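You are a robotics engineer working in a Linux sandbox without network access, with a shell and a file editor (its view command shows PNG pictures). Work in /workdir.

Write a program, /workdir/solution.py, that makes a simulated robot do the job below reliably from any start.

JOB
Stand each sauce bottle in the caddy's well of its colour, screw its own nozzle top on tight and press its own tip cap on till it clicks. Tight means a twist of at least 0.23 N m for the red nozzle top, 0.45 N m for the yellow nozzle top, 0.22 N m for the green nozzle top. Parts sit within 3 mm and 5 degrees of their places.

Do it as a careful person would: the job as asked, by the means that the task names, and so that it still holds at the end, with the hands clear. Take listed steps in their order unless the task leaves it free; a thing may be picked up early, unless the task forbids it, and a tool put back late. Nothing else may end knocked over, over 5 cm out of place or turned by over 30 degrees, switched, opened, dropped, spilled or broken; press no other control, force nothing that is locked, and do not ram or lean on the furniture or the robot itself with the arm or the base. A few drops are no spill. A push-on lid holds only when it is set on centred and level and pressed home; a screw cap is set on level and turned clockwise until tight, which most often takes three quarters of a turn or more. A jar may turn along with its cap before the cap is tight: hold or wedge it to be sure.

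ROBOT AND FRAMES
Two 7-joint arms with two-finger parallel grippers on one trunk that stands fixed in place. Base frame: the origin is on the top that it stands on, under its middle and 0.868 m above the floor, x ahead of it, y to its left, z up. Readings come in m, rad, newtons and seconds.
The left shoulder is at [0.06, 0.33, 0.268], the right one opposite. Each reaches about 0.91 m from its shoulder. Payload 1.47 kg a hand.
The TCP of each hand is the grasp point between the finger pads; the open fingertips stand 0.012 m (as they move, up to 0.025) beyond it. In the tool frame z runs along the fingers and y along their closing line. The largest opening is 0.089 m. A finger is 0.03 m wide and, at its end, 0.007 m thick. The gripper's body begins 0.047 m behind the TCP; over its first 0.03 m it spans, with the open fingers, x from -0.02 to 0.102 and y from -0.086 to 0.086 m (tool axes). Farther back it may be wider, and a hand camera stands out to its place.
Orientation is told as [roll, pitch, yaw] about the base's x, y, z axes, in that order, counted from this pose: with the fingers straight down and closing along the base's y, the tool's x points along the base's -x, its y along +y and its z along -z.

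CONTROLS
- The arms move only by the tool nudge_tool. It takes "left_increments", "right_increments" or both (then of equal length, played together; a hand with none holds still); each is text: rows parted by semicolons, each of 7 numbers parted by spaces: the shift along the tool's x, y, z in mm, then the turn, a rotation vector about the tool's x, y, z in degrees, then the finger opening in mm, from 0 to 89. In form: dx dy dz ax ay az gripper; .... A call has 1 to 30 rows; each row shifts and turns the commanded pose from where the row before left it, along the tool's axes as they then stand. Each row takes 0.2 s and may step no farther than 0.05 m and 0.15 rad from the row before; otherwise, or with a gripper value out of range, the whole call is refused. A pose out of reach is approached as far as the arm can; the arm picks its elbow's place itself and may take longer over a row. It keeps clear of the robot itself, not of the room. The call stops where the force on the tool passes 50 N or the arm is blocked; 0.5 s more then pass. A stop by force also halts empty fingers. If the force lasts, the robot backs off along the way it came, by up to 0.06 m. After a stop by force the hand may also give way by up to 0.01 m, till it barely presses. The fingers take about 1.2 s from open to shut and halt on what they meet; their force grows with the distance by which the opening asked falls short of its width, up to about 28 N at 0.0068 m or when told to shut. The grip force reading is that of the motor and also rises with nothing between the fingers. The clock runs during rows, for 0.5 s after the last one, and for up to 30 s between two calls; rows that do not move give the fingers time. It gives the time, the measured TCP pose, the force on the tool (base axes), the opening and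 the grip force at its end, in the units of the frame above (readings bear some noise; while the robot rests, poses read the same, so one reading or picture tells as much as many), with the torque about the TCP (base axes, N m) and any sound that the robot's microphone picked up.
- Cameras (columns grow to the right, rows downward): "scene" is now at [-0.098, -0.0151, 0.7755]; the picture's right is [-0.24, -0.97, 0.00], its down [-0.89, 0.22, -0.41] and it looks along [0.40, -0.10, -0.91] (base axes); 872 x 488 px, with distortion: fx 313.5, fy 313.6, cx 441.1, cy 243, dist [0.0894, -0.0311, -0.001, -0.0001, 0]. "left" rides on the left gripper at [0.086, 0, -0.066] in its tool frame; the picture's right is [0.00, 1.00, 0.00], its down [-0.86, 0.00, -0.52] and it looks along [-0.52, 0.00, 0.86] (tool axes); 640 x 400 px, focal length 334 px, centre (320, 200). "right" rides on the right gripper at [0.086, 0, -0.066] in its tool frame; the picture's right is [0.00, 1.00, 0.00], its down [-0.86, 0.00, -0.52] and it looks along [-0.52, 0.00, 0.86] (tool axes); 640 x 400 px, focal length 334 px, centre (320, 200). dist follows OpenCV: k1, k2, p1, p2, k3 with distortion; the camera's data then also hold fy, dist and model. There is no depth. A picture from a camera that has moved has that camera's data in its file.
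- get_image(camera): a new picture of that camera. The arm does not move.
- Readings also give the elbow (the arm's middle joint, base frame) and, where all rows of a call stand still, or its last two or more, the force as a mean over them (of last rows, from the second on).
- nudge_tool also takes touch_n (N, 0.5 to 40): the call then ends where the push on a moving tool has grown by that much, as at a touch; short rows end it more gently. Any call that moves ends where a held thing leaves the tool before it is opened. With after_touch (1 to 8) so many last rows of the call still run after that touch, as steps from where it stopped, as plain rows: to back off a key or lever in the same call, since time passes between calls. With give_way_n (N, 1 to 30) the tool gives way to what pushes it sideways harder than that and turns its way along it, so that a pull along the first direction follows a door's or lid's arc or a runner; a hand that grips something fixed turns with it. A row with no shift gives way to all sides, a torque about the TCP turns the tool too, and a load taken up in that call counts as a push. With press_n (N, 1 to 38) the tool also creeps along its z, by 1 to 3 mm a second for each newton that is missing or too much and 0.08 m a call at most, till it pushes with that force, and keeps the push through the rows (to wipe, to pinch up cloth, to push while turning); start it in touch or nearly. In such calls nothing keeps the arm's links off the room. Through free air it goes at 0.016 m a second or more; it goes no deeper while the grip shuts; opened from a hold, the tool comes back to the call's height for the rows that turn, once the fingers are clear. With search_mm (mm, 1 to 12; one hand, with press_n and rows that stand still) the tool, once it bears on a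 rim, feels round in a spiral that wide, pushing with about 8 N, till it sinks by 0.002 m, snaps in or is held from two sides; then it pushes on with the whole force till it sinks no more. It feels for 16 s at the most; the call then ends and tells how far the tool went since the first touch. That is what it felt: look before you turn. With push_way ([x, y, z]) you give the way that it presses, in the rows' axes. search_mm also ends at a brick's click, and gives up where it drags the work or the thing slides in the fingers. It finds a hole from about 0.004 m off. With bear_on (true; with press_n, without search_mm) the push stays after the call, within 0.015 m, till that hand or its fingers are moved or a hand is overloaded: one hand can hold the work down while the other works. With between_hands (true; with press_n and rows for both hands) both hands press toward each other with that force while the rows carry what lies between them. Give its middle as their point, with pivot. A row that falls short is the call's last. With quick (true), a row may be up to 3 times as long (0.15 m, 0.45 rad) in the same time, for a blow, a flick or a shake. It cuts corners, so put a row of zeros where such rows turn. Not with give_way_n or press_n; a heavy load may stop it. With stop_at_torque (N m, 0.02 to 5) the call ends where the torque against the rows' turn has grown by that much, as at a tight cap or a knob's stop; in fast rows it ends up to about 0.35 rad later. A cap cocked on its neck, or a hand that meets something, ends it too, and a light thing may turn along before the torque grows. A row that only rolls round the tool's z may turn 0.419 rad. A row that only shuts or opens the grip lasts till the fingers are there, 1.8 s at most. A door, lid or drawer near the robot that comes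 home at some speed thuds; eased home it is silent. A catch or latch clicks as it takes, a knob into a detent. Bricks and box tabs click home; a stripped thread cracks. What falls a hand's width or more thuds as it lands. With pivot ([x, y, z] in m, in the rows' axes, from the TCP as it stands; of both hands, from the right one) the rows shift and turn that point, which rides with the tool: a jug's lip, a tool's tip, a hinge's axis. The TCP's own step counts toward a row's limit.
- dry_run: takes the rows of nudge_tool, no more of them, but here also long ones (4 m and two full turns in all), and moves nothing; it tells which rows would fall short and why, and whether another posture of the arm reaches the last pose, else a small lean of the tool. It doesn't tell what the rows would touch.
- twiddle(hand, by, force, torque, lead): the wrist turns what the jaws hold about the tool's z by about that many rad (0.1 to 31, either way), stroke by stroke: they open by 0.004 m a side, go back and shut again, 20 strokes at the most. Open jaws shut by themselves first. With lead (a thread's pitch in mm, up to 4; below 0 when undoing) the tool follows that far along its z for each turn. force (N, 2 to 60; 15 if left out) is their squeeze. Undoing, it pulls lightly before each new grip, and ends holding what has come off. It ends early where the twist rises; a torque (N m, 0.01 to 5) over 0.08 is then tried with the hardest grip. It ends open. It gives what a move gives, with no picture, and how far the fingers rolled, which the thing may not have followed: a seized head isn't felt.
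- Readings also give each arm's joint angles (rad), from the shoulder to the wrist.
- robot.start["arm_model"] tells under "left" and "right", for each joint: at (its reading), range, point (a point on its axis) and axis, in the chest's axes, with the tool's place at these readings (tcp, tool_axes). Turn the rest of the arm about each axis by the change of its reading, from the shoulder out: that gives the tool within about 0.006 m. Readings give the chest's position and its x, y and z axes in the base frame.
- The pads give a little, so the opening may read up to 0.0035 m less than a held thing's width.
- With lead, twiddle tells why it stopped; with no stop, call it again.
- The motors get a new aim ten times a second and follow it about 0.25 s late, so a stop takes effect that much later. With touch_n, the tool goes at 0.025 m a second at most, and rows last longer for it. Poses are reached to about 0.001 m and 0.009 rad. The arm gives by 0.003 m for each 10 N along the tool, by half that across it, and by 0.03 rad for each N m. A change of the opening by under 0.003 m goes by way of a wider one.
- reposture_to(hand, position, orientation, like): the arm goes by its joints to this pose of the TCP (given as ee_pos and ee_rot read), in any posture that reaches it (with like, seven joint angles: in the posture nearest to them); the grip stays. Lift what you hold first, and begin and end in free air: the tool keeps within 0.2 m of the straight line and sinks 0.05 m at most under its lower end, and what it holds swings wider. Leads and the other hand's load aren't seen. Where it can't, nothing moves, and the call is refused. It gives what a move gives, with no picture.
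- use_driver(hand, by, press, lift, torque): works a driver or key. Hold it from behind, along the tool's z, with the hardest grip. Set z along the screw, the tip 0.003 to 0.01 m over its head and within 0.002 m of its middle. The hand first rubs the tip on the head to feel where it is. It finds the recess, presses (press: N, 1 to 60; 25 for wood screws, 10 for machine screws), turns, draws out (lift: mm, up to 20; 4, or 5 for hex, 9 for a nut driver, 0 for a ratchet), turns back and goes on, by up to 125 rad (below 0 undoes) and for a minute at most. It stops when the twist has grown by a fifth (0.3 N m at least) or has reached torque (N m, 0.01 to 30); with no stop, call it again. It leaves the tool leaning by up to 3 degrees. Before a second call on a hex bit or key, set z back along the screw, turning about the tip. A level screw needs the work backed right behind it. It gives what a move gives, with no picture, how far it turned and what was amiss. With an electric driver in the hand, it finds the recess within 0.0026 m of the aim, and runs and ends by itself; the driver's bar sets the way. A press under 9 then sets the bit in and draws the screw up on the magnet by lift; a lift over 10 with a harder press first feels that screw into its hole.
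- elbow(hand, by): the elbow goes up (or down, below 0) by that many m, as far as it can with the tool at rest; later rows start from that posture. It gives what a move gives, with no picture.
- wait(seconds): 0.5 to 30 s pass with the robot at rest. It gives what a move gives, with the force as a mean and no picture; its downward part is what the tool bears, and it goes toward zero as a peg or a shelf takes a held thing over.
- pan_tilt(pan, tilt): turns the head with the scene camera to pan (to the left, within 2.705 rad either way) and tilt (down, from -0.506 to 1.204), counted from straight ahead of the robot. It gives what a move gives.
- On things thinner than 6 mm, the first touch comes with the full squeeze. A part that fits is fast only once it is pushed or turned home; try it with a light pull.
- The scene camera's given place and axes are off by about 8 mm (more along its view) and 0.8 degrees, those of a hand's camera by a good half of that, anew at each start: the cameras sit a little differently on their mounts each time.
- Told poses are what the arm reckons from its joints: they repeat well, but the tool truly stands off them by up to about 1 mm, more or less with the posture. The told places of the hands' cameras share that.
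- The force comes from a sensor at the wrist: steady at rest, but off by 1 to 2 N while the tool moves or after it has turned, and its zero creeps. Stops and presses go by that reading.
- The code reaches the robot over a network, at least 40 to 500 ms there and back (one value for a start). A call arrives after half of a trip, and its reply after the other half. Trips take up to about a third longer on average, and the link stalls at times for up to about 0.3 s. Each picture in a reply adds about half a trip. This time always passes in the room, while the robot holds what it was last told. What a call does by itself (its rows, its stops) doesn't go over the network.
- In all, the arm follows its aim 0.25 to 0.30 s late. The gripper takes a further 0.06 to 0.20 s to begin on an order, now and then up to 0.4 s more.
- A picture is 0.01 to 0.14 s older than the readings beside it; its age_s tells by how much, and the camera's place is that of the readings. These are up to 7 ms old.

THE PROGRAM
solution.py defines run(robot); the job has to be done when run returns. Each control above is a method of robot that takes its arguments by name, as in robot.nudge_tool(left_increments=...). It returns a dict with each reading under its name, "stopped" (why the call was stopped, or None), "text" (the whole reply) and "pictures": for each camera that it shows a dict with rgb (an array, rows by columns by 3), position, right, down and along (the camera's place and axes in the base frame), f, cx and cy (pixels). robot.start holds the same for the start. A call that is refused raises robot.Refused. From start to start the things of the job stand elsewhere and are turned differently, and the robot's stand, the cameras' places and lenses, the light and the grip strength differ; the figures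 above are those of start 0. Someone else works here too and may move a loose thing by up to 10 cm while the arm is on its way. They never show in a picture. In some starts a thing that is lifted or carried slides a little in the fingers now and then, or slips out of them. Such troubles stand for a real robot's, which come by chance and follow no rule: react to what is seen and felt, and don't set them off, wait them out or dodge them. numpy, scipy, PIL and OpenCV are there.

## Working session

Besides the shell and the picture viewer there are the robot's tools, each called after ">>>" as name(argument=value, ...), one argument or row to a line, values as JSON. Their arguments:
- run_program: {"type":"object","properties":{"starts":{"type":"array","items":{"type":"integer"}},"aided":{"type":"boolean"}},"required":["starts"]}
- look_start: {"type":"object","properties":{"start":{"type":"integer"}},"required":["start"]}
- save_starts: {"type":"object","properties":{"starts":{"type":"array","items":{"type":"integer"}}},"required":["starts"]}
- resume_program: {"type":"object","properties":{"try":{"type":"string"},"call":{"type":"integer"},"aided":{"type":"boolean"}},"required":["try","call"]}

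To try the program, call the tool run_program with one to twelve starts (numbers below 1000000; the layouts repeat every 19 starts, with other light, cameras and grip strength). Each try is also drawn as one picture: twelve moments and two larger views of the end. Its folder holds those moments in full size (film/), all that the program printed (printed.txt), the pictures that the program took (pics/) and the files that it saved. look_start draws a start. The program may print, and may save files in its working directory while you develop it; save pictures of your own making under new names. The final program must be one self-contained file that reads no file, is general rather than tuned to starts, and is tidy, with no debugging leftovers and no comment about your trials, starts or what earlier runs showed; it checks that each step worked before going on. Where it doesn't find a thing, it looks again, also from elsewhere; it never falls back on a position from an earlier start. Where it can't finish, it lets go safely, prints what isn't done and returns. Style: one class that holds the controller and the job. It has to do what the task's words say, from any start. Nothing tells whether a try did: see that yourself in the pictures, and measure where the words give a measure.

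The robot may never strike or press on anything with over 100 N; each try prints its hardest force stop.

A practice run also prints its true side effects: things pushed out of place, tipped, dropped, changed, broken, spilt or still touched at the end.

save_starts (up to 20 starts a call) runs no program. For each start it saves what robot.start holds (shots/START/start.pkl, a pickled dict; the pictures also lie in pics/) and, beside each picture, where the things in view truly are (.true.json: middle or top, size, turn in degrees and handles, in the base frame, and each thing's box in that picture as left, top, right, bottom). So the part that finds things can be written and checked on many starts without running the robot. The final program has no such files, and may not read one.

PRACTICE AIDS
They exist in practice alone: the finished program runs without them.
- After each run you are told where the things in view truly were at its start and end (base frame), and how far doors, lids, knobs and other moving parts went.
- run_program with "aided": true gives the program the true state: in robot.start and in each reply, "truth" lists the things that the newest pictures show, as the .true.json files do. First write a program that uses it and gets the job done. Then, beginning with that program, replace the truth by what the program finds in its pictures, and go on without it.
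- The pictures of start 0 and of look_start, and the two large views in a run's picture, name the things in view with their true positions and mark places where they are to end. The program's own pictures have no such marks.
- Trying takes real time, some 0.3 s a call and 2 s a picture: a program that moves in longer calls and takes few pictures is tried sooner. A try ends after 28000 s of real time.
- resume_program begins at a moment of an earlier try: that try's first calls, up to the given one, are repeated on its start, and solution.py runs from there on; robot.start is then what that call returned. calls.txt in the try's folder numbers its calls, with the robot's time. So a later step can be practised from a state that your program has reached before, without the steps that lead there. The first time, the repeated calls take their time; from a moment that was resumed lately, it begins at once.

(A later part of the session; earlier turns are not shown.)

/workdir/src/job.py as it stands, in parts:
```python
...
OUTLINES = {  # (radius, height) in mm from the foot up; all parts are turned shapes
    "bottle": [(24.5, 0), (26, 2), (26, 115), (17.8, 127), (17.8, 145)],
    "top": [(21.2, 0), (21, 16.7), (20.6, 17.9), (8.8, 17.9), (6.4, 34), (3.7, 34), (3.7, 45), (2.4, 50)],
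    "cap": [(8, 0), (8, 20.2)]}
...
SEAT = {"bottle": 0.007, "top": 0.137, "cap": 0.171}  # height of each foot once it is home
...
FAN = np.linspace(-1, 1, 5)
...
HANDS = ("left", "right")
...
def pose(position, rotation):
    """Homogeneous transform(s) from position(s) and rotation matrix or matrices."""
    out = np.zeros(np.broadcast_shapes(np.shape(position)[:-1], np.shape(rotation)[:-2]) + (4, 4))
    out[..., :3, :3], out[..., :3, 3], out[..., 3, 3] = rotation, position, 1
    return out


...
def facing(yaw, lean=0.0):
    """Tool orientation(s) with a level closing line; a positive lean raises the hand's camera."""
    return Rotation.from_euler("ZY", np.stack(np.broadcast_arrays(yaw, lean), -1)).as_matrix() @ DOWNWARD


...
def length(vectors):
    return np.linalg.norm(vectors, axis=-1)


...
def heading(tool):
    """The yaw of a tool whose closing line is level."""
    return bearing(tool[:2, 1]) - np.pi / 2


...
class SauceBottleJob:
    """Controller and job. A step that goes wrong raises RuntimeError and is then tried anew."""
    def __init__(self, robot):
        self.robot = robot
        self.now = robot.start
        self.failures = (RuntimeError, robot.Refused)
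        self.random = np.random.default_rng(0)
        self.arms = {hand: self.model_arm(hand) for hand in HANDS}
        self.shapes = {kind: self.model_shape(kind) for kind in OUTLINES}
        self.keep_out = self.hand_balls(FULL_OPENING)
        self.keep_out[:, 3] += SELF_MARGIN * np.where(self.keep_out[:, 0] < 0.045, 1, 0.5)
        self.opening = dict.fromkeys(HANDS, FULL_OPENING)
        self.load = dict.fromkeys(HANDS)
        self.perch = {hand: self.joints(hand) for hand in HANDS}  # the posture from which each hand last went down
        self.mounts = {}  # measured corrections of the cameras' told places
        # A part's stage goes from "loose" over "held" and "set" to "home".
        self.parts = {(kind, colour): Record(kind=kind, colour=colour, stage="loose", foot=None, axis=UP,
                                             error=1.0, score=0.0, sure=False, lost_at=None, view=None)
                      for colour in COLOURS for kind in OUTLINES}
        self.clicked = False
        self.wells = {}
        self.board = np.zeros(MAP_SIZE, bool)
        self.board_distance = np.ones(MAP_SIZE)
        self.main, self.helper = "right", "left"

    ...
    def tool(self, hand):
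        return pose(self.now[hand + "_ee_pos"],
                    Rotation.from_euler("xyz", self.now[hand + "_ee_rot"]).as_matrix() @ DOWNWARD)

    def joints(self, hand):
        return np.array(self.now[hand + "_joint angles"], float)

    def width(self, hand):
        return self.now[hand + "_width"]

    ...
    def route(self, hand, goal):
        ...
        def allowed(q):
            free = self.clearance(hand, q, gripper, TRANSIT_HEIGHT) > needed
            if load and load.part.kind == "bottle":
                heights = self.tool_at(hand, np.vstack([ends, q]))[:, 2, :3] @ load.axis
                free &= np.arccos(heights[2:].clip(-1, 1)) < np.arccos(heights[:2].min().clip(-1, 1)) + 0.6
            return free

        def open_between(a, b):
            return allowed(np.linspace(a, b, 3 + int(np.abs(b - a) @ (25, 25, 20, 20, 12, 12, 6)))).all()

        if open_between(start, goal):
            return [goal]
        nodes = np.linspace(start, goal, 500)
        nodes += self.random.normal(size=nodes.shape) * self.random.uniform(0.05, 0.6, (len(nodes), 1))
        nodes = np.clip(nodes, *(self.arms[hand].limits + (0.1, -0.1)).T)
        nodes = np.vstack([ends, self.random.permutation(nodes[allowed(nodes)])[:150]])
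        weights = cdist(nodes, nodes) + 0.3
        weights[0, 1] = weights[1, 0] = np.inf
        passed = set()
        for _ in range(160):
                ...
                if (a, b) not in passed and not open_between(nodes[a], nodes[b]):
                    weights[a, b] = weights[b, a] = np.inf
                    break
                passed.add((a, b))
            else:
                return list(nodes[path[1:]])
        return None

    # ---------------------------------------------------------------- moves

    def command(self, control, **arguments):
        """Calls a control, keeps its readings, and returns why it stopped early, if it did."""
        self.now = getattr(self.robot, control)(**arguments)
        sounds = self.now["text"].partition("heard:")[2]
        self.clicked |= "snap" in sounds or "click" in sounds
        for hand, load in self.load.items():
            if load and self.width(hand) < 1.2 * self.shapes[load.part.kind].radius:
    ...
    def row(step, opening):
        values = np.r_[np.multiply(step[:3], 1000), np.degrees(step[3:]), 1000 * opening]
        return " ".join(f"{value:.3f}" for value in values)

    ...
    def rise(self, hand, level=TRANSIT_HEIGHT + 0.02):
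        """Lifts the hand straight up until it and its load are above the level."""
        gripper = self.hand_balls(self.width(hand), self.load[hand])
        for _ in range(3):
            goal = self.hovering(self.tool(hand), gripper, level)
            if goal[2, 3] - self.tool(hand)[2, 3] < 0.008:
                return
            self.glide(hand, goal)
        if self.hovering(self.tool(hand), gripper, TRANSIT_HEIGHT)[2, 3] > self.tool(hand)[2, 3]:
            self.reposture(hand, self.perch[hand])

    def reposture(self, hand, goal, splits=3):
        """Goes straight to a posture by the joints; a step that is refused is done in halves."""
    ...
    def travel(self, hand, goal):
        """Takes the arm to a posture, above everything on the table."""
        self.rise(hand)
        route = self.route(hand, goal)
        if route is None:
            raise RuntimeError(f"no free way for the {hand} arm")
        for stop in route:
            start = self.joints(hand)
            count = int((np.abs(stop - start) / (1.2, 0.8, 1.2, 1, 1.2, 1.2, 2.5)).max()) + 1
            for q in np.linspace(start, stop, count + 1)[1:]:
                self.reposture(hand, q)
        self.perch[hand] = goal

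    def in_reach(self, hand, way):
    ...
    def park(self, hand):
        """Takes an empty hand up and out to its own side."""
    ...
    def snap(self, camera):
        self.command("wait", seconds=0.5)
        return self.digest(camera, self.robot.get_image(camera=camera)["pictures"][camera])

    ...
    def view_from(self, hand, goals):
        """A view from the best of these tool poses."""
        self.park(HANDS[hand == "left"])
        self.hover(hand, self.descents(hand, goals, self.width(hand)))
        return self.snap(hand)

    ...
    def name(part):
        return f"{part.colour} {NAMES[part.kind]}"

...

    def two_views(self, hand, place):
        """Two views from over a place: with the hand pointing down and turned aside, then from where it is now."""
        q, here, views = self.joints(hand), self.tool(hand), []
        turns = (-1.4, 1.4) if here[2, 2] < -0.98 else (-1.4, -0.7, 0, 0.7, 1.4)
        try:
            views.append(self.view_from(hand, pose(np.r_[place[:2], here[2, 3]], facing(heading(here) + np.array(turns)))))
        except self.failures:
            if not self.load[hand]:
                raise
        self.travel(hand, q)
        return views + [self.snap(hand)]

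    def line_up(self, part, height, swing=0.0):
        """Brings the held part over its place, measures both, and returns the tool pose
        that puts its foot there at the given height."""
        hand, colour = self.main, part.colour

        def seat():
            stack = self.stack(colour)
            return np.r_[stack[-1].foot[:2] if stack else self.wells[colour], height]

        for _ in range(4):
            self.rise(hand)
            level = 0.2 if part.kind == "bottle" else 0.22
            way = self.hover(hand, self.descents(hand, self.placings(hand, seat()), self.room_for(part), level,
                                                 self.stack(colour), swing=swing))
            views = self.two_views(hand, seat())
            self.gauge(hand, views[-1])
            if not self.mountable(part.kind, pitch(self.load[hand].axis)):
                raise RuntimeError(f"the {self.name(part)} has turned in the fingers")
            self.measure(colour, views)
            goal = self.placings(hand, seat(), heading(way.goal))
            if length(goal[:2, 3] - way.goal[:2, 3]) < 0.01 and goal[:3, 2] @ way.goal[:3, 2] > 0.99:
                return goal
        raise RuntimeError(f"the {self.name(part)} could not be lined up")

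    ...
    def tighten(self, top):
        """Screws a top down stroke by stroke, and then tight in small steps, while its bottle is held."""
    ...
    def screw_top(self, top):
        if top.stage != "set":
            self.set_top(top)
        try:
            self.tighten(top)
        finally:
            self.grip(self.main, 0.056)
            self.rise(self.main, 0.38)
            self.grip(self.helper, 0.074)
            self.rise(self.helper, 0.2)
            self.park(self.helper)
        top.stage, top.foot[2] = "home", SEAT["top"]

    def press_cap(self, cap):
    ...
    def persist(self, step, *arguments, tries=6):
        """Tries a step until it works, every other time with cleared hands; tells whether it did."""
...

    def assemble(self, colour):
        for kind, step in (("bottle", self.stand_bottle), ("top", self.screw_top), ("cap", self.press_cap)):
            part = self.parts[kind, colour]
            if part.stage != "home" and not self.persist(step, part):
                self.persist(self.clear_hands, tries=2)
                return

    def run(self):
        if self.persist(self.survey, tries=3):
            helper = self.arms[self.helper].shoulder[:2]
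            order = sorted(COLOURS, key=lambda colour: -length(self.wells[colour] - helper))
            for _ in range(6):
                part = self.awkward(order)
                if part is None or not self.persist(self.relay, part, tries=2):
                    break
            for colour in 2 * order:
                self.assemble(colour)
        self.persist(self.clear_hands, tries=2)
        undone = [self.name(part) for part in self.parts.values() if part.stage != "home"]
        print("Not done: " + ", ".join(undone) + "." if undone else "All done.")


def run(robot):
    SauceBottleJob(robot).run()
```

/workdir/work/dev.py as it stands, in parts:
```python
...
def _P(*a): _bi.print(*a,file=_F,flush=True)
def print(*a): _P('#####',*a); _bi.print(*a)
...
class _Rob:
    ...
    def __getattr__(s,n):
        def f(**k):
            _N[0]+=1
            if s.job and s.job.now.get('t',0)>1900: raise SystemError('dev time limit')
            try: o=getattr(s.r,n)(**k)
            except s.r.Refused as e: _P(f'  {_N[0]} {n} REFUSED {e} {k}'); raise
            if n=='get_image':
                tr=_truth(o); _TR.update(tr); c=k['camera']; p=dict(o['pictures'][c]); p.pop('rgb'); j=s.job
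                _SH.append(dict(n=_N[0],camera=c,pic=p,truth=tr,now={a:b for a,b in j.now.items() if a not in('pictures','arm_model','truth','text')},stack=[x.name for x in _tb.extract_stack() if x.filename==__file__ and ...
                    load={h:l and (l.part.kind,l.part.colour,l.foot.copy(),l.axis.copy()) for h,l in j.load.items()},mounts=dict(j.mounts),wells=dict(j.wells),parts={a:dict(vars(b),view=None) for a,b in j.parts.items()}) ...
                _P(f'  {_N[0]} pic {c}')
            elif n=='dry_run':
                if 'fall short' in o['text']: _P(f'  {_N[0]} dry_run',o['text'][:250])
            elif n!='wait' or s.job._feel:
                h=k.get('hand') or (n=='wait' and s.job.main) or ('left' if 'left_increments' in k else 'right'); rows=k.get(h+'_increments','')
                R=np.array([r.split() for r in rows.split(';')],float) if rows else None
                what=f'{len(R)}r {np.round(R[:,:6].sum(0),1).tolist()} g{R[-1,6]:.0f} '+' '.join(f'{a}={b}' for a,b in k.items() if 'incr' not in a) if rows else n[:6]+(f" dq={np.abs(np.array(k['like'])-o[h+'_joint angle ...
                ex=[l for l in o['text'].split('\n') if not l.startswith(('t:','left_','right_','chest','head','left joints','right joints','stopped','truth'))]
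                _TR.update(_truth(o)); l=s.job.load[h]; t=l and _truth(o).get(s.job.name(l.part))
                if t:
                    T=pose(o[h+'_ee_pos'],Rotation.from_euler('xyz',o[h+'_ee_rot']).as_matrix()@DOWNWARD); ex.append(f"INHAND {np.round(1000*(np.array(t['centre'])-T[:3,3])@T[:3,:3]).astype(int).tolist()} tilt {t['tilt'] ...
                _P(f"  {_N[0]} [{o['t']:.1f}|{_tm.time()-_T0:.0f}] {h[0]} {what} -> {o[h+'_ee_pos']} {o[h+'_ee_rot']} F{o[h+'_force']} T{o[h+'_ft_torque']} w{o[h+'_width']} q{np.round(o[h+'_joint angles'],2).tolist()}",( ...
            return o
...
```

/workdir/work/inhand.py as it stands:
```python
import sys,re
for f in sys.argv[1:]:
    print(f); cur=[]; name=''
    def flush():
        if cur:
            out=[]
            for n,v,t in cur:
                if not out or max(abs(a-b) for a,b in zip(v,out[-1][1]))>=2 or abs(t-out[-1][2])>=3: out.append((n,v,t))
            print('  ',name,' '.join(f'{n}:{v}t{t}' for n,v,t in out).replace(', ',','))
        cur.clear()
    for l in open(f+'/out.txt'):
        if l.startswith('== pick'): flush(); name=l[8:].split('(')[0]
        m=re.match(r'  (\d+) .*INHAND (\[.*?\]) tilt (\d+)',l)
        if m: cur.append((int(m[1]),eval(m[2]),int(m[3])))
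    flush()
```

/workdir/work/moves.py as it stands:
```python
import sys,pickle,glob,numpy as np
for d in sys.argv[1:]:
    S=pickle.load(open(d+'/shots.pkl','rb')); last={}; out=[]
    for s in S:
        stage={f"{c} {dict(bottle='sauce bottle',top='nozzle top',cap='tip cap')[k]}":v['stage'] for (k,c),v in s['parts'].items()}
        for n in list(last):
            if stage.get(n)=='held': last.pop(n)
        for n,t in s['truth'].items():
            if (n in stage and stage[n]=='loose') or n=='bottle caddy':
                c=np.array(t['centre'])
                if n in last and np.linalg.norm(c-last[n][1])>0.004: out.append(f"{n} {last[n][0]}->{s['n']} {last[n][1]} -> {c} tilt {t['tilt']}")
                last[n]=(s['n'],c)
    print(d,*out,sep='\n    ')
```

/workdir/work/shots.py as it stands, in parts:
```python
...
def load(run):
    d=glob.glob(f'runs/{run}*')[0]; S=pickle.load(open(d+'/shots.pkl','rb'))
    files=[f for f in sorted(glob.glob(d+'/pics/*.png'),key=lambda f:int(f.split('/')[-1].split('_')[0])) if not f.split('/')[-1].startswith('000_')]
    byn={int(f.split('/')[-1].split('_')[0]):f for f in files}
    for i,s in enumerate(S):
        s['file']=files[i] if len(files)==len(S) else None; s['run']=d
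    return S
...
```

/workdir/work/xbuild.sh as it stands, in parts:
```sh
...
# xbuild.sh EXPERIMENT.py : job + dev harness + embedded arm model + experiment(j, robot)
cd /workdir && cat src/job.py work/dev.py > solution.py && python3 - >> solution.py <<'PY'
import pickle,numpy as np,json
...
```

```bash
cd /workdir && for s in 11 13; do echo ---- $s; grep -v '^  [0-9]' runs/024_start$s/out.txt | grep -B3 -A24 'slipped' | cut -c1-200; done; python work/inhand.py runs/024_* 2>&1 | tail -30; python work/moves.py runs/024_* | tail -20
```

```text
---- 11
== pick right green sauce bottle (call 52, cpu 32)
     seen right rb 0.84 e3.3 [ 0 -1  0]; rt 1.00 e2.2 [0 0 0]; yb 0.95 e2.9 [0 0 0]; yc 1.00 e2.0 [ 0  0 -1]; gb 0.79 e2.6 [-1  1  0]
== line_up green sauce bottle (call 59, cpu 32)
##### Trouble: the green sauce bottle slipped out.
== stand_bottle green sauce bottle (call 60, cpu 33)
== take green sauce bottle (call 60, cpu 33)
== look_at  (call 60, cpu 33)
     seen right rb 1.00 e3.4 [-1  0  0]; rt 1.00 e4.0 [ 0 -1  0]; gb 0.95 e5.1 tilt90/90 az168 [0 0 0]
== look_at  (call 64, cpu 34)
     seen right rt 1.00 e4.0 [ 0 -1  0]; yc 0.95 e2.5 [ 0  0 -1]; gb 0.97 e2.3 tilt90/90 az168 [-1  1  0]
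== pick right green sauce bottle (call 72, cpu 36)
     seen right rt 1.00 e2.4 [1 0 0]; yc 1.00 e1.9 [ 0  0 -1]; gb 0.99 e2.5 tilt90/90 az168 [0 0 0]
     seen right yc 1.00 e1.5 [ 0  0 -1]; gb 0.99 e3.0 tilt90/90 az168 [0 0 0]
== line_up green sauce bottle (call 81, cpu 37)
     gauge [-96.87  -0.    31.17] pitch 78.5 agree 0.30 score 0.19 green sauce bottle: err [-0.7  2.7  1.5] true [0.286, -0.317, 0.272] tilt 0
     measure well [ 0.285  -0.3175] [0.285, -0.23, 0.026] [] []
== insert  (call 91, cpu 40)
     contact side [-0.039  -0.9992  0.    ] true [0.285, -0.319, 0.121] []
== set_top green nozzle top (call 102, cpu 40)
== take green nozzle top (call 102, cpu 40)
== pick right green nozzle top (call 105, cpu 40)
     seen right rc 1.00 e2.3 [ 0  1 -1]; yt 1.00 e2.4 [0 0 0]; gt 1.00 e1.8 [-1  2  0]; gc 1.00 e1.6 [ 0  1 -1]
     seen right rc 1.00 e2.3 [ 0  1 -1]; gt 1.00 e1.2 [0 2 0]; gc 0.91 e1.1 [ 0  2 -1]
== line_up green nozzle top (call 114, cpu 41)
     gauge [-0.46 -0.   25.57] pitch -1.7 agree 0.36 score 0.30 green nozzle top: err [-0.3  0.1 -0.3] true [0.284, -0.314, 0.246] tilt 1
     measure well [ 0.2853 -0.3177] [0.285, -0.23, 0.026] ['green sauce bottle: err [ 0.5  0.3 -0.5] true [0.285, -0.317, 0.08] tilt 0'] [np.float64(0.89), np.float64(0.87)]
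== insert  (call 123, cpu 45)
== tighten green nozzle top (call 129, cpu 45)
---- 13
== pick right red nozzle top (call 403, cpu 94)
     seen right rt 0.97 e0.9 [ 1 -1  0]
     seen right rt 0.97 e0.9 [ 1 -1  0]
##### Trouble: the red nozzle top slipped out.
== set_top red nozzle top (call 412, cpu 95)
== take red nozzle top (call 412, cpu 95)
== look_at  (call 412, cpu 95)
     seen right rt 1.00 e2.0 tilt120/121 az155 [ 0  4 -1]
== look_at  (call 416, cpu 96)
     seen right rt 1.00 e2.2 tilt120/121 az173 [-1  0 -1]
== look_at  (call 421, cpu 97)
     seen right rt 1.00 e2.2 tilt120/121 az175 [ 0  0 -1]
== relay red nozzle top (call 426, cpu 98)
== take red nozzle top (call 426, cpu 98)
== pick right red nozzle top (call 429, cpu 99)
     seen right 
     seen right rt 0.97 e2.2 tilt120/121 az174 [-1  0 -1]
== set_down right (call 438, cpu 100)
     gauge [-15.72   0.    15.69] pitch 85.4 agree 0.49 score 0.31 red nozzle top: err [-1.1 -0.3 -0.3] true [0.181, 0.08, 0.21] tilt 24
     seen right 
== take red nozzle top (call 447, cpu 101)
== look_at  (call 447, cpu 101)
     seen right rt 1.00 e2.3 tilt0/0 az0 [0 0 0]
== look_at  (call 452, cpu 102)
     seen right rt 1.00 e2.3 tilt0/0 az0 [-1  0  0]
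== pick right red nozzle top (call 458, cpu 103)
     seen right rt 1.00 e1.8 tilt0/0 az0 [-1  0  0]
     seen right rt 1.00 e1.2 tilt0/0 az0 [ 0 -1  0]
   right red sauce bottle  341:[17,-1,31]t0 344:[17,0,31]t34 348:[18,0,31]t0 352:[18,0,31]t34 356:[18,0,31]t0 359:[17,0,31]t3
   right red sauce bottle  377:[7,0,35]t0 378:[7,0,35]t10 379:[7,0,35]t0 381:[7,0,35]t11 385:[7,0,35]t0
   right red nozzle top  402:[0,0,2]t0
   right red tip cap  476:[-1,1,17]t0
runs/024_start31
   right green nozzle top  56:[-1,-1,6]t0 62:[-1,1,7]t0
   right green tip cap  75:[7,0,22]t0
   right green sauce bottle  108:[16,0,30]t0 109:[16,0,30]t3 110:[16,1,31]t0
   right red sauce bottle  140:[0,0,36]t0
   right green sauce bottle  190:[0,0,36]t0
   right green nozzle top  214:[-1,0,1]t0
   right green tip cap  286:[0,0,17]t0
   right yellow sauce bottle  315:[0,0,36]t0
   right red sauce bottle  339:[1,0,36]t0 341:[-1,0,36]t0
   right red nozzle top  365:[0,0,2]t0
   right red tip cap  443:[0,0,17]t0
runs/024_start34
   right yellow tip cap  37:[1,0,17]t0 38:[1,0,17]t5 39:[1,0,17]t0
   right red nozzle top  58:[-1,0,7]t0 59:[0,0,6]t3 60:[-1,0,6]t0
   right red sauce bottle  84:[18,0,30]t0 85:[17,0,30]t3
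   right red tip cap  107:[8,0,22]t1
   right green sauce bottle  125:[1,0,36]t0 126:[1,0,35]t4 127:[1,-1,35]t0
   right green nozzle top  152:[0,0,2]t0 153:[1,1,2]t3 154:[0,0,2]t0
   right green tip cap  231:[1,0,16]t0 232:[1,0,17]t4 233:[1,0,16]t0
   right yellow sauce bottle  261:[2,0,36]t0
   right yellow nozzle top  286:[-1,-1,1]t0
   right yellow tip cap  363:[0,1,17]t0
   right red sauce bottle  393:[1,0,36]t0
   right red nozzle top  421:[0,0,2]t0
   right red tip cap  493:[0,0,17]t1
runs/024_start11
    green sauce bottle 56->64 [0.331 0.064 0.073] -> [0.248 0.141 0.026] tilt 90
    red nozzle top 56->64 [0.233 0.037 0.025] -> [ 0.198 -0.004  0.025] tilt 0
    yellow tip cap 56->64 [0.233 0.185 0.011] -> [0.241 0.221 0.011] tilt 0
runs/024_start13
    red nozzle top 409->416 [0.174 0.088 0.025] -> [0.177 0.08  0.015] tilt 121
runs/024_start14
runs/024_start16
runs/024_start17
    red nozzle top 426->429 [0.206 0.197 0.025] -> [0.255 0.19  0.025] tilt 0
runs/024_start20
runs/024_start22
runs/024_start24
runs/024_start27
runs/024_start29
runs/024_start31
runs/024_start34
```

```bash
cd /workdir && python - <<'E'
s=open('src/job.py').read()
old=s[s.index("        if open_between(start, goal):\n            return [goal]"):s.index("    # ---------------------------------------------------------------- moves")]
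new='''        def way_through(nodes):
            nodes = np.vstack([ends, nodes[allowed(nodes)][:150]])
            weights, passed = cdist(nodes, nodes) + 0.3, set()
            for _ in range(160):
                following = dijkstra(weights, indices=1, return_predecessors=True)[1]
                if following[0] < 0:
                    break
                path = [0]
                while path[-1] != 1:
                    path.append(following[path[-1]])
                for a, b in zip(path, path[1:]):
                    if (a, b) not in passed and not open_between(nodes[a], nodes[b]):
                        weights[a, b] = weights[b, a] = np.inf
                        break
                    passed.add((a, b))
                else:
                    return list(nodes[path[1:]])
            return None

        def scattered(spread):
            nodes = self.random.permutation(np.linspace(start, goal, 500))
            nodes += self.random.normal(size=nodes.shape) * self.random.uniform(0.05, spread, (len(nodes), 1))
            return np.clip(nodes, *(self.arms[hand].limits + (0.1, -0.1)).T)

        if open_between(start, goal):
            return [goal]
        return way_through(scattered(0.6)) or way_through(np.array(self.trail[hand][-10:])) or way_through(scattered(1.2))

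'''
s=s.replace(old,new)
s=s.replace("""        self.perch = {hand: self.joints(hand) for hand in HANDS}  # the posture from which each hand last went down
""","""        self.trail = {hand: [self.joints(hand)] for hand in HANDS}  # the postures that each arm has travelled to
""")
s=s.replace("self.reposture(hand, self.perch[hand])","self.reposture(hand, self.trail[hand][-1])")
s=s.replace("""                self.reposture(hand, q)
        self.perch[hand] = goal
""","""                self.reposture(hand, q)
            self.trail[hand].append(stop)
""")
old=s[s.index("    def two_views(self, hand, place):"):s.index("    def line_up(")]
new='''    def two_views(self, hand, place):
        """Two views of the place under the load: one from aside with the hand pointing down, one from where it is."""
        q, here, views = self.joints(hand), self.tool(hand), []
        position = np.r_[place[:2], here[2, 3]]
        if self.load[hand].part.kind == "bottle":  # it hides what lies ahead of the fingers
            rotations = facing(heading(here) + 0.8 * np.tile(FAN, 2))
            goals = pose(position + np.repeat([[-0.11], [0.11]], len(FAN), 0) * rotations[:, :, 1], rotations)
        else:
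            goals = pose(position, facing(heading(here) + np.array([-1.6, -1.3, 1.3, 1.6])))
        try:
            views.append(self.view_from(hand, goals))
        except self.failures:
            if not self.load[hand]:
                raise
        self.travel(hand, q)
        return views + [self.snap(hand)]

'''
s=s.replace(old,new)
s=s.replace("""            self.tighten(top)
        finally:""","""            self.tighten(top)
            top.stage, top.foot[2] = "home", SEAT["top"]
        finally:""")
s=s.replace("""            self.park(self.helper)
        top.stage, top.foot[2] = "home", SEAT["top"]
""","""            self.park(self.helper)
""")
old=s[s.index("    def assemble(self, colour):"):s.index("    def run(self):")]
new='''    def mount(self, part):
        if part.stage != "home":
            {"bottle": self.stand_bottle, "top": self.screw_top, "cap": self.press_cap}[part.kind](part)

    def assemble(self, colour):
        for kind in OUTLINES:
            if not self.persist(self.mount, self.parts[kind, colour]):
                self.persist(self.clear_hands, tries=2)
                return

'''
s=s.replace(old,new)
open('src/job.py','w').write(s)
E
grep -n "perch" src/job.py; grep -n -A12 'hold_bottle red' runs/024_start20/out.txt | head -14 | sed -E 's/F\[[^]]*\] T\[[^]]*\]//' | cut -c1-200; tail -12 runs/024_start20/out.txt | sed -E 's/F\[[^]]*\] T\[[^]]*\]//' | cut -c1-200; grep ' l repost' runs/024_start20/out.txt | tail -12 | sed -E 's/F\[[^]]*\] T\[[^]]*\]//' | cut -c1-200
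```

```text
423:== hold_bottle red (call 393, cpu 85)
424-  394 [674.4|1068] r 7r [0.5, 0.2, -169.8, 0.0, 0.0, 0.0] g62  -> [0.2855, -0.2454, 0.3998] [0.001, 0.005, 0.895]  w0.062 q[0.04, -0.77, 0.17, 2.16, 0.12, 1.74, 2.43] 
425-  395 [680.4|1077] l repost dq=0.087 -> [0.5166, 0.4209, 0.2754] [0.047, 0.075, 2.97]  w0.0744 q[-0.74, -0.09, 0.49, 2.0, 0.13, 1.17, -0.47] 
426-  396 [682.0|1079] l repost dq=0.006 -> [0.4705, 0.0098, 0.2427] [0.066, 0.34, 1.768]  w0.0744 q[-0.6, 0.07, 1.18, 2.04, 0.28, 0.9, -0.97] 
427-  397 [684.4|1080] l repost dq=0.022 -> [0.3776, -0.1493, 0.2026] [0.146, 0.927, 1.393]  w0.0744 q[-0.45, 0.76, 1.38, 2.14, 0.29, 0.44, -1.36] 
428-  398 [686.0|1081] l repost dq=0.077 -> [0.2873, -0.2362, 0.2477] [-0.007, 1.476, 1.213]  w0.0744 q[-0.3, 1.44, 1.56, 2.25, 0.26, -0.02, -1.73] 
429-  400 [688.0|1083] l 6r [-130.4, -0.6, 12.0, 0.1, 0.2, -0.0] g74  -> [0.2888, -0.2365, 0.1164] [0.01, 1.485, 1.232]  w0.0744 q[-0.29, 1.72, 1.36, 2.18, 0.1, 0.0, -1.92] 
430-  401 [689.3|1084] l 3r [-11.6, 0.8, 1.1, -0.0, -0.3, 0.1] g74 touch_n=4 -> [0.2872, -0.2356, 0.104] [0.019, 1.483, 1.241]  w0.0744 q[-0.29, 1.75, 1.34, 2.17, 0.08, 0.0, -1.93] 
431-  402 [690.3|1084] l 2r [0.5, -0.7, 0.2, 0.0, 0.0, 0.0] g74  -> [0.2881, -0.2365, 0.1044] [0.013, 1.484, 1.232]  w0.0744 q[-0.28, 1.75, 1.34, 2.17, 0.08, 0.01, -1.93] 
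432-  403 [692.4|1087] l 1r [0.0, 0.0, 0.0, 0.0, 0.0, 0.0] g0  -> [0.2883, -0.2365, 0.1048] [0.002, 1.478, 1.224]  w0.0515 q[-0.28, 1.74, 1.34, 2.17, 0.09, 0.0, -1.93] 
433-  404 [695.7|1092] r repost dq=0.035 -> [0.2855, -0.2438, 0.2507] [0.002, -0.005, 2.093]  w0.062 q[-0.62, -1.14, 0.65, 2.6, 0.58, 1.59, 0.74] 
434-  406 [697.1|1094] r 1r [0.0, 0.0, 0.0, 0.0, 0.0, 0.0] g56  -> [0.2855, -0.2438, 0.251] [0.0, -0.004, 2.093]  w0.0561 q[-0.62, -1.14, 0.65, 2.6, 0.58, 1.59, 0.74] 
435-  408 pic right
--
  546 [991.4|1559] r 2r [-0.0, 0.0, 1.5, 0.0, 0.0, 0.0] g0  -> [0.2869, -0.243, 0.1999] [-0.002, 0.003, 1.829]  w0.0167 q[0.13, -0.84, 0.21, 2.78, 0.16, 1.19, 1.52]  INHAND [0, 0, 17] tilt 0
  547 [992.4|1560] r 2r [-0.0, -0.6, 1.5, 0.0, 0.0, 0.0] g0  -> [0.2885, -0.2423, 0.1999] [-0.004, 0.003, 1.829]  w0.0167 q[0.13, -0.84, 0.21, 2.78, 0.16, 1.19, 1.52]  INHAND [0, 0, 17] tilt 0
  548 [993.5|1562] r 2r [0.1, 0.4, 1.5, 0.0, 0.0, 0.0] g0  -> [0.2886, -0.2423, 0.1998] [-0.005, 0.003, 1.829]  w0.0167 q[0.13, -0.84, 0.21, 2.78, 0.16, 1.19, 1.52]  INHAND [0, 1, 17] tilt 0
  549 [994.5|1564] r 2r [0.1, 0.5, 1.5, 0.0, 0.0, 0.0] g0  -> [0.2879, -0.2428, 0.1989] [-0.005, 0.001, 1.829]  w0.0167 q[0.13, -0.84, 0.21, 2.79, 0.17, 1.18, 1.52]  heard: snap INHAND [-1, 0, 17] til
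  550 [995.6|1565] r 2r [0.0, -0.0, -4.8, 0.0, 0.0, 0.0] g0  -> [0.2867, -0.2433, 0.1991] [0.0, 0.002, 1.829]  w0.0167 q[0.13, -0.84, 0.21, 2.79, 0.16, 1.19, 1.52]  INHAND [0, 0, 17] tilt 0
  551 [997.1|1567] r 1r [0.0, 0.0, 0.0, 0.0, 0.0, 0.0] g36  -> [0.2868, -0.2433, 0.199] [0.0, 0.002, 1.829]  w0.036 q[0.13, -0.84, 0.21, 2.79, 0.16, 1.19, 1.52] 
  552 [998.3|1568] r 3r [0.1, 0.0, -34.5, 0.0, 0.0, 0.0] g36  -> [0.2865, -0.2436, 0.2332] [0.0, 0.002, 1.827]  w0.036 q[0.12, -0.86, 0.19, 2.7, 0.15, 1.3, 1.52] 
== clear_hands  (call 552, cpu 155)
  553 [1000.1|1570] r repost dq=0.009 -> [0.3583, -0.4381, 0.3055] [-0.019, -0.014, 1.957]  w0.036 q[-0.48, -0.56, 0.09, 2.33, 0.07, 1.37, 0.77] 
  554 [1001.8|1571] r repost dq=0.032 -> [0.241, -0.6872, 0.3484] [-0.002, 0.0, 2.04]  w0.036 q[-1.07, -0.26, -0.03, 1.97, -0.0, 1.44, 0.0] 
##### All done.
cpu 154.703604791 rss 279
  397 [684.4|1080] l repost dq=0.022 -> [0.3776, -0.1493, 0.2026] [0.146, 0.927, 1.393]  w0.0744 q[-0.45, 0.76, 1.38, 2.14, 0.29, 0.44, -1.36] 
  398 [686.0|1081] l repost dq=0.077 -> [0.2873, -0.2362, 0.2477] [-0.007, 1.476, 1.213]  w0.0744 q[-0.3, 1.44, 1.56, 2.25, 0.26, -0.02, -1.73] 
  437 [781.4|1237] l repost dq=0.013 -> [0.2883, -0.2355, 0.242] [0.003, 1.421, 1.225]  w0.0732 q[-0.3, 1.37, 1.54, 2.25, 0.19, -0.02, -1.62] 
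  446 [809.1|1278] l repost dq=0.025 -> [0.2885, -0.2353, 0.2425] [-0.004, 1.416, 1.22]  w0.0735 q[-0.3, 1.37, 1.53, 2.25, 0.12, -0.02, -1.56] 
  475 [864.0|1371] l repost dq=0.060 -> [0.2893, -0.2374, 0.2474] [-0.031, 1.482, 1.017]  w0.0735 q[-0.29, 1.45, 1.53, 2.11, 0.11, 0.28, -1.63] 
  497 [909.2|1443] l repost dq=0.020 -> [0.3131, -0.2215, 0.2744] [-0.218, 1.235, 0.749]  w0.0741 q[-0.31, 1.13, 1.52, 1.99, 0.12, 0.53, -1.52] 
  498 [911.0|1445] l repost dq=0.021 -> [0.5169, 0.1208, 0.23] [0.407, 0.438, 1.883]  w0.0741 q[-0.76, 0.4, 1.09, 1.85, 0.24, 1.21, -1.13] 
  499 [914.0|1447] l repost dq=0.025 -> [0.2429, 0.6861, 0.3486] [0.002, -0.002, -2.041]  w0.0741 q[-1.08, -0.26, -0.02, 1.97, -0.0, 1.44, 0.01] 
  501 [923.0|1459] l repost dq=0.148 -> [0.5413, 0.2228, 0.2728] [0.637, 0.534, 2.548]  w0.0741 q[-0.43, 0.08, 0.33, 1.98, 0.82, 1.3, -1.2] 
  502 [926.1|1462] l repost dq=0.004 -> [0.2896, -0.237, 0.2473] [0.014, 1.484, 1.061]  w0.0741 q[0.5, 0.41, 0.37, 1.99, 1.65, 1.18, -2.4] 
  522 [956.0|1507] l repost dq=0.056 -> [0.5418, 0.223, 0.2719] [0.632, 0.533, 2.542]  w0.0741 q[-0.26, 0.08, 0.14, 1.98, 0.82, 1.31, -1.2] 
  523 [959.1|1509] l repost dq=0.051 -> [0.2418, 0.6862, 0.3482] [0.0, -0.002, -2.04]  w0.0741 q[-1.05, -0.26, -0.04, 1.97, -0.01, 1.44, 0.01] 
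```

```bash
cd /workdir && cat > work/drop.py <<'E'

# ---- dev only: drop some of the parts once, just after they were lifted
_pk0=SauceBottleJob.pick; _DR=set()
def _pk1(j,h,part,way):
    ok=_pk0(j,h,part,way)
    if not hasattr(j,'_rng'): j._rng=np.random.default_rng(int(j.robot.start['pictures']['scene']['rgb'].sum()))
    if ok and j.name(part) not in _DR and len(_DR)<99:
        _DR.add(j.name(part))
        if j._rng.random()<{'cap':0.7,'top':0.35,'bottle':0.25}[part.kind]:
            T=j.tool(h); d=np.r_[j.wells[part.colour]-T[:2,3],0]; d*=j._rng.choice([0,0.012,0.025])/length(d)
            w=j.width(h)+0.008; st=np.r_[d@T[:3,:3],0,0,0]
            _P('!!!!! DROP',j.name(part),T[:3,3],d); _bi.print('DROP',j.name(part))
            j.command('nudge_tool',**{h+'_increments':'; '.join([j.row(st,0)]+[j.row(st,w)]*3+[j.row(0*st,w),j.row(0*st,0)])})
            _P('!!!!! drop not noticed')
    return ok
SauceBottleJob.pick=_pk1
E
sed -i 's/>1900: raise/>2600: raise/' work/dev.py; cat src/job.py work/dev.py work/drop.py > solution.py && python -m py_compile solution.py; cp src/job.py work/job_v4.py
```

```text
(no output)
```

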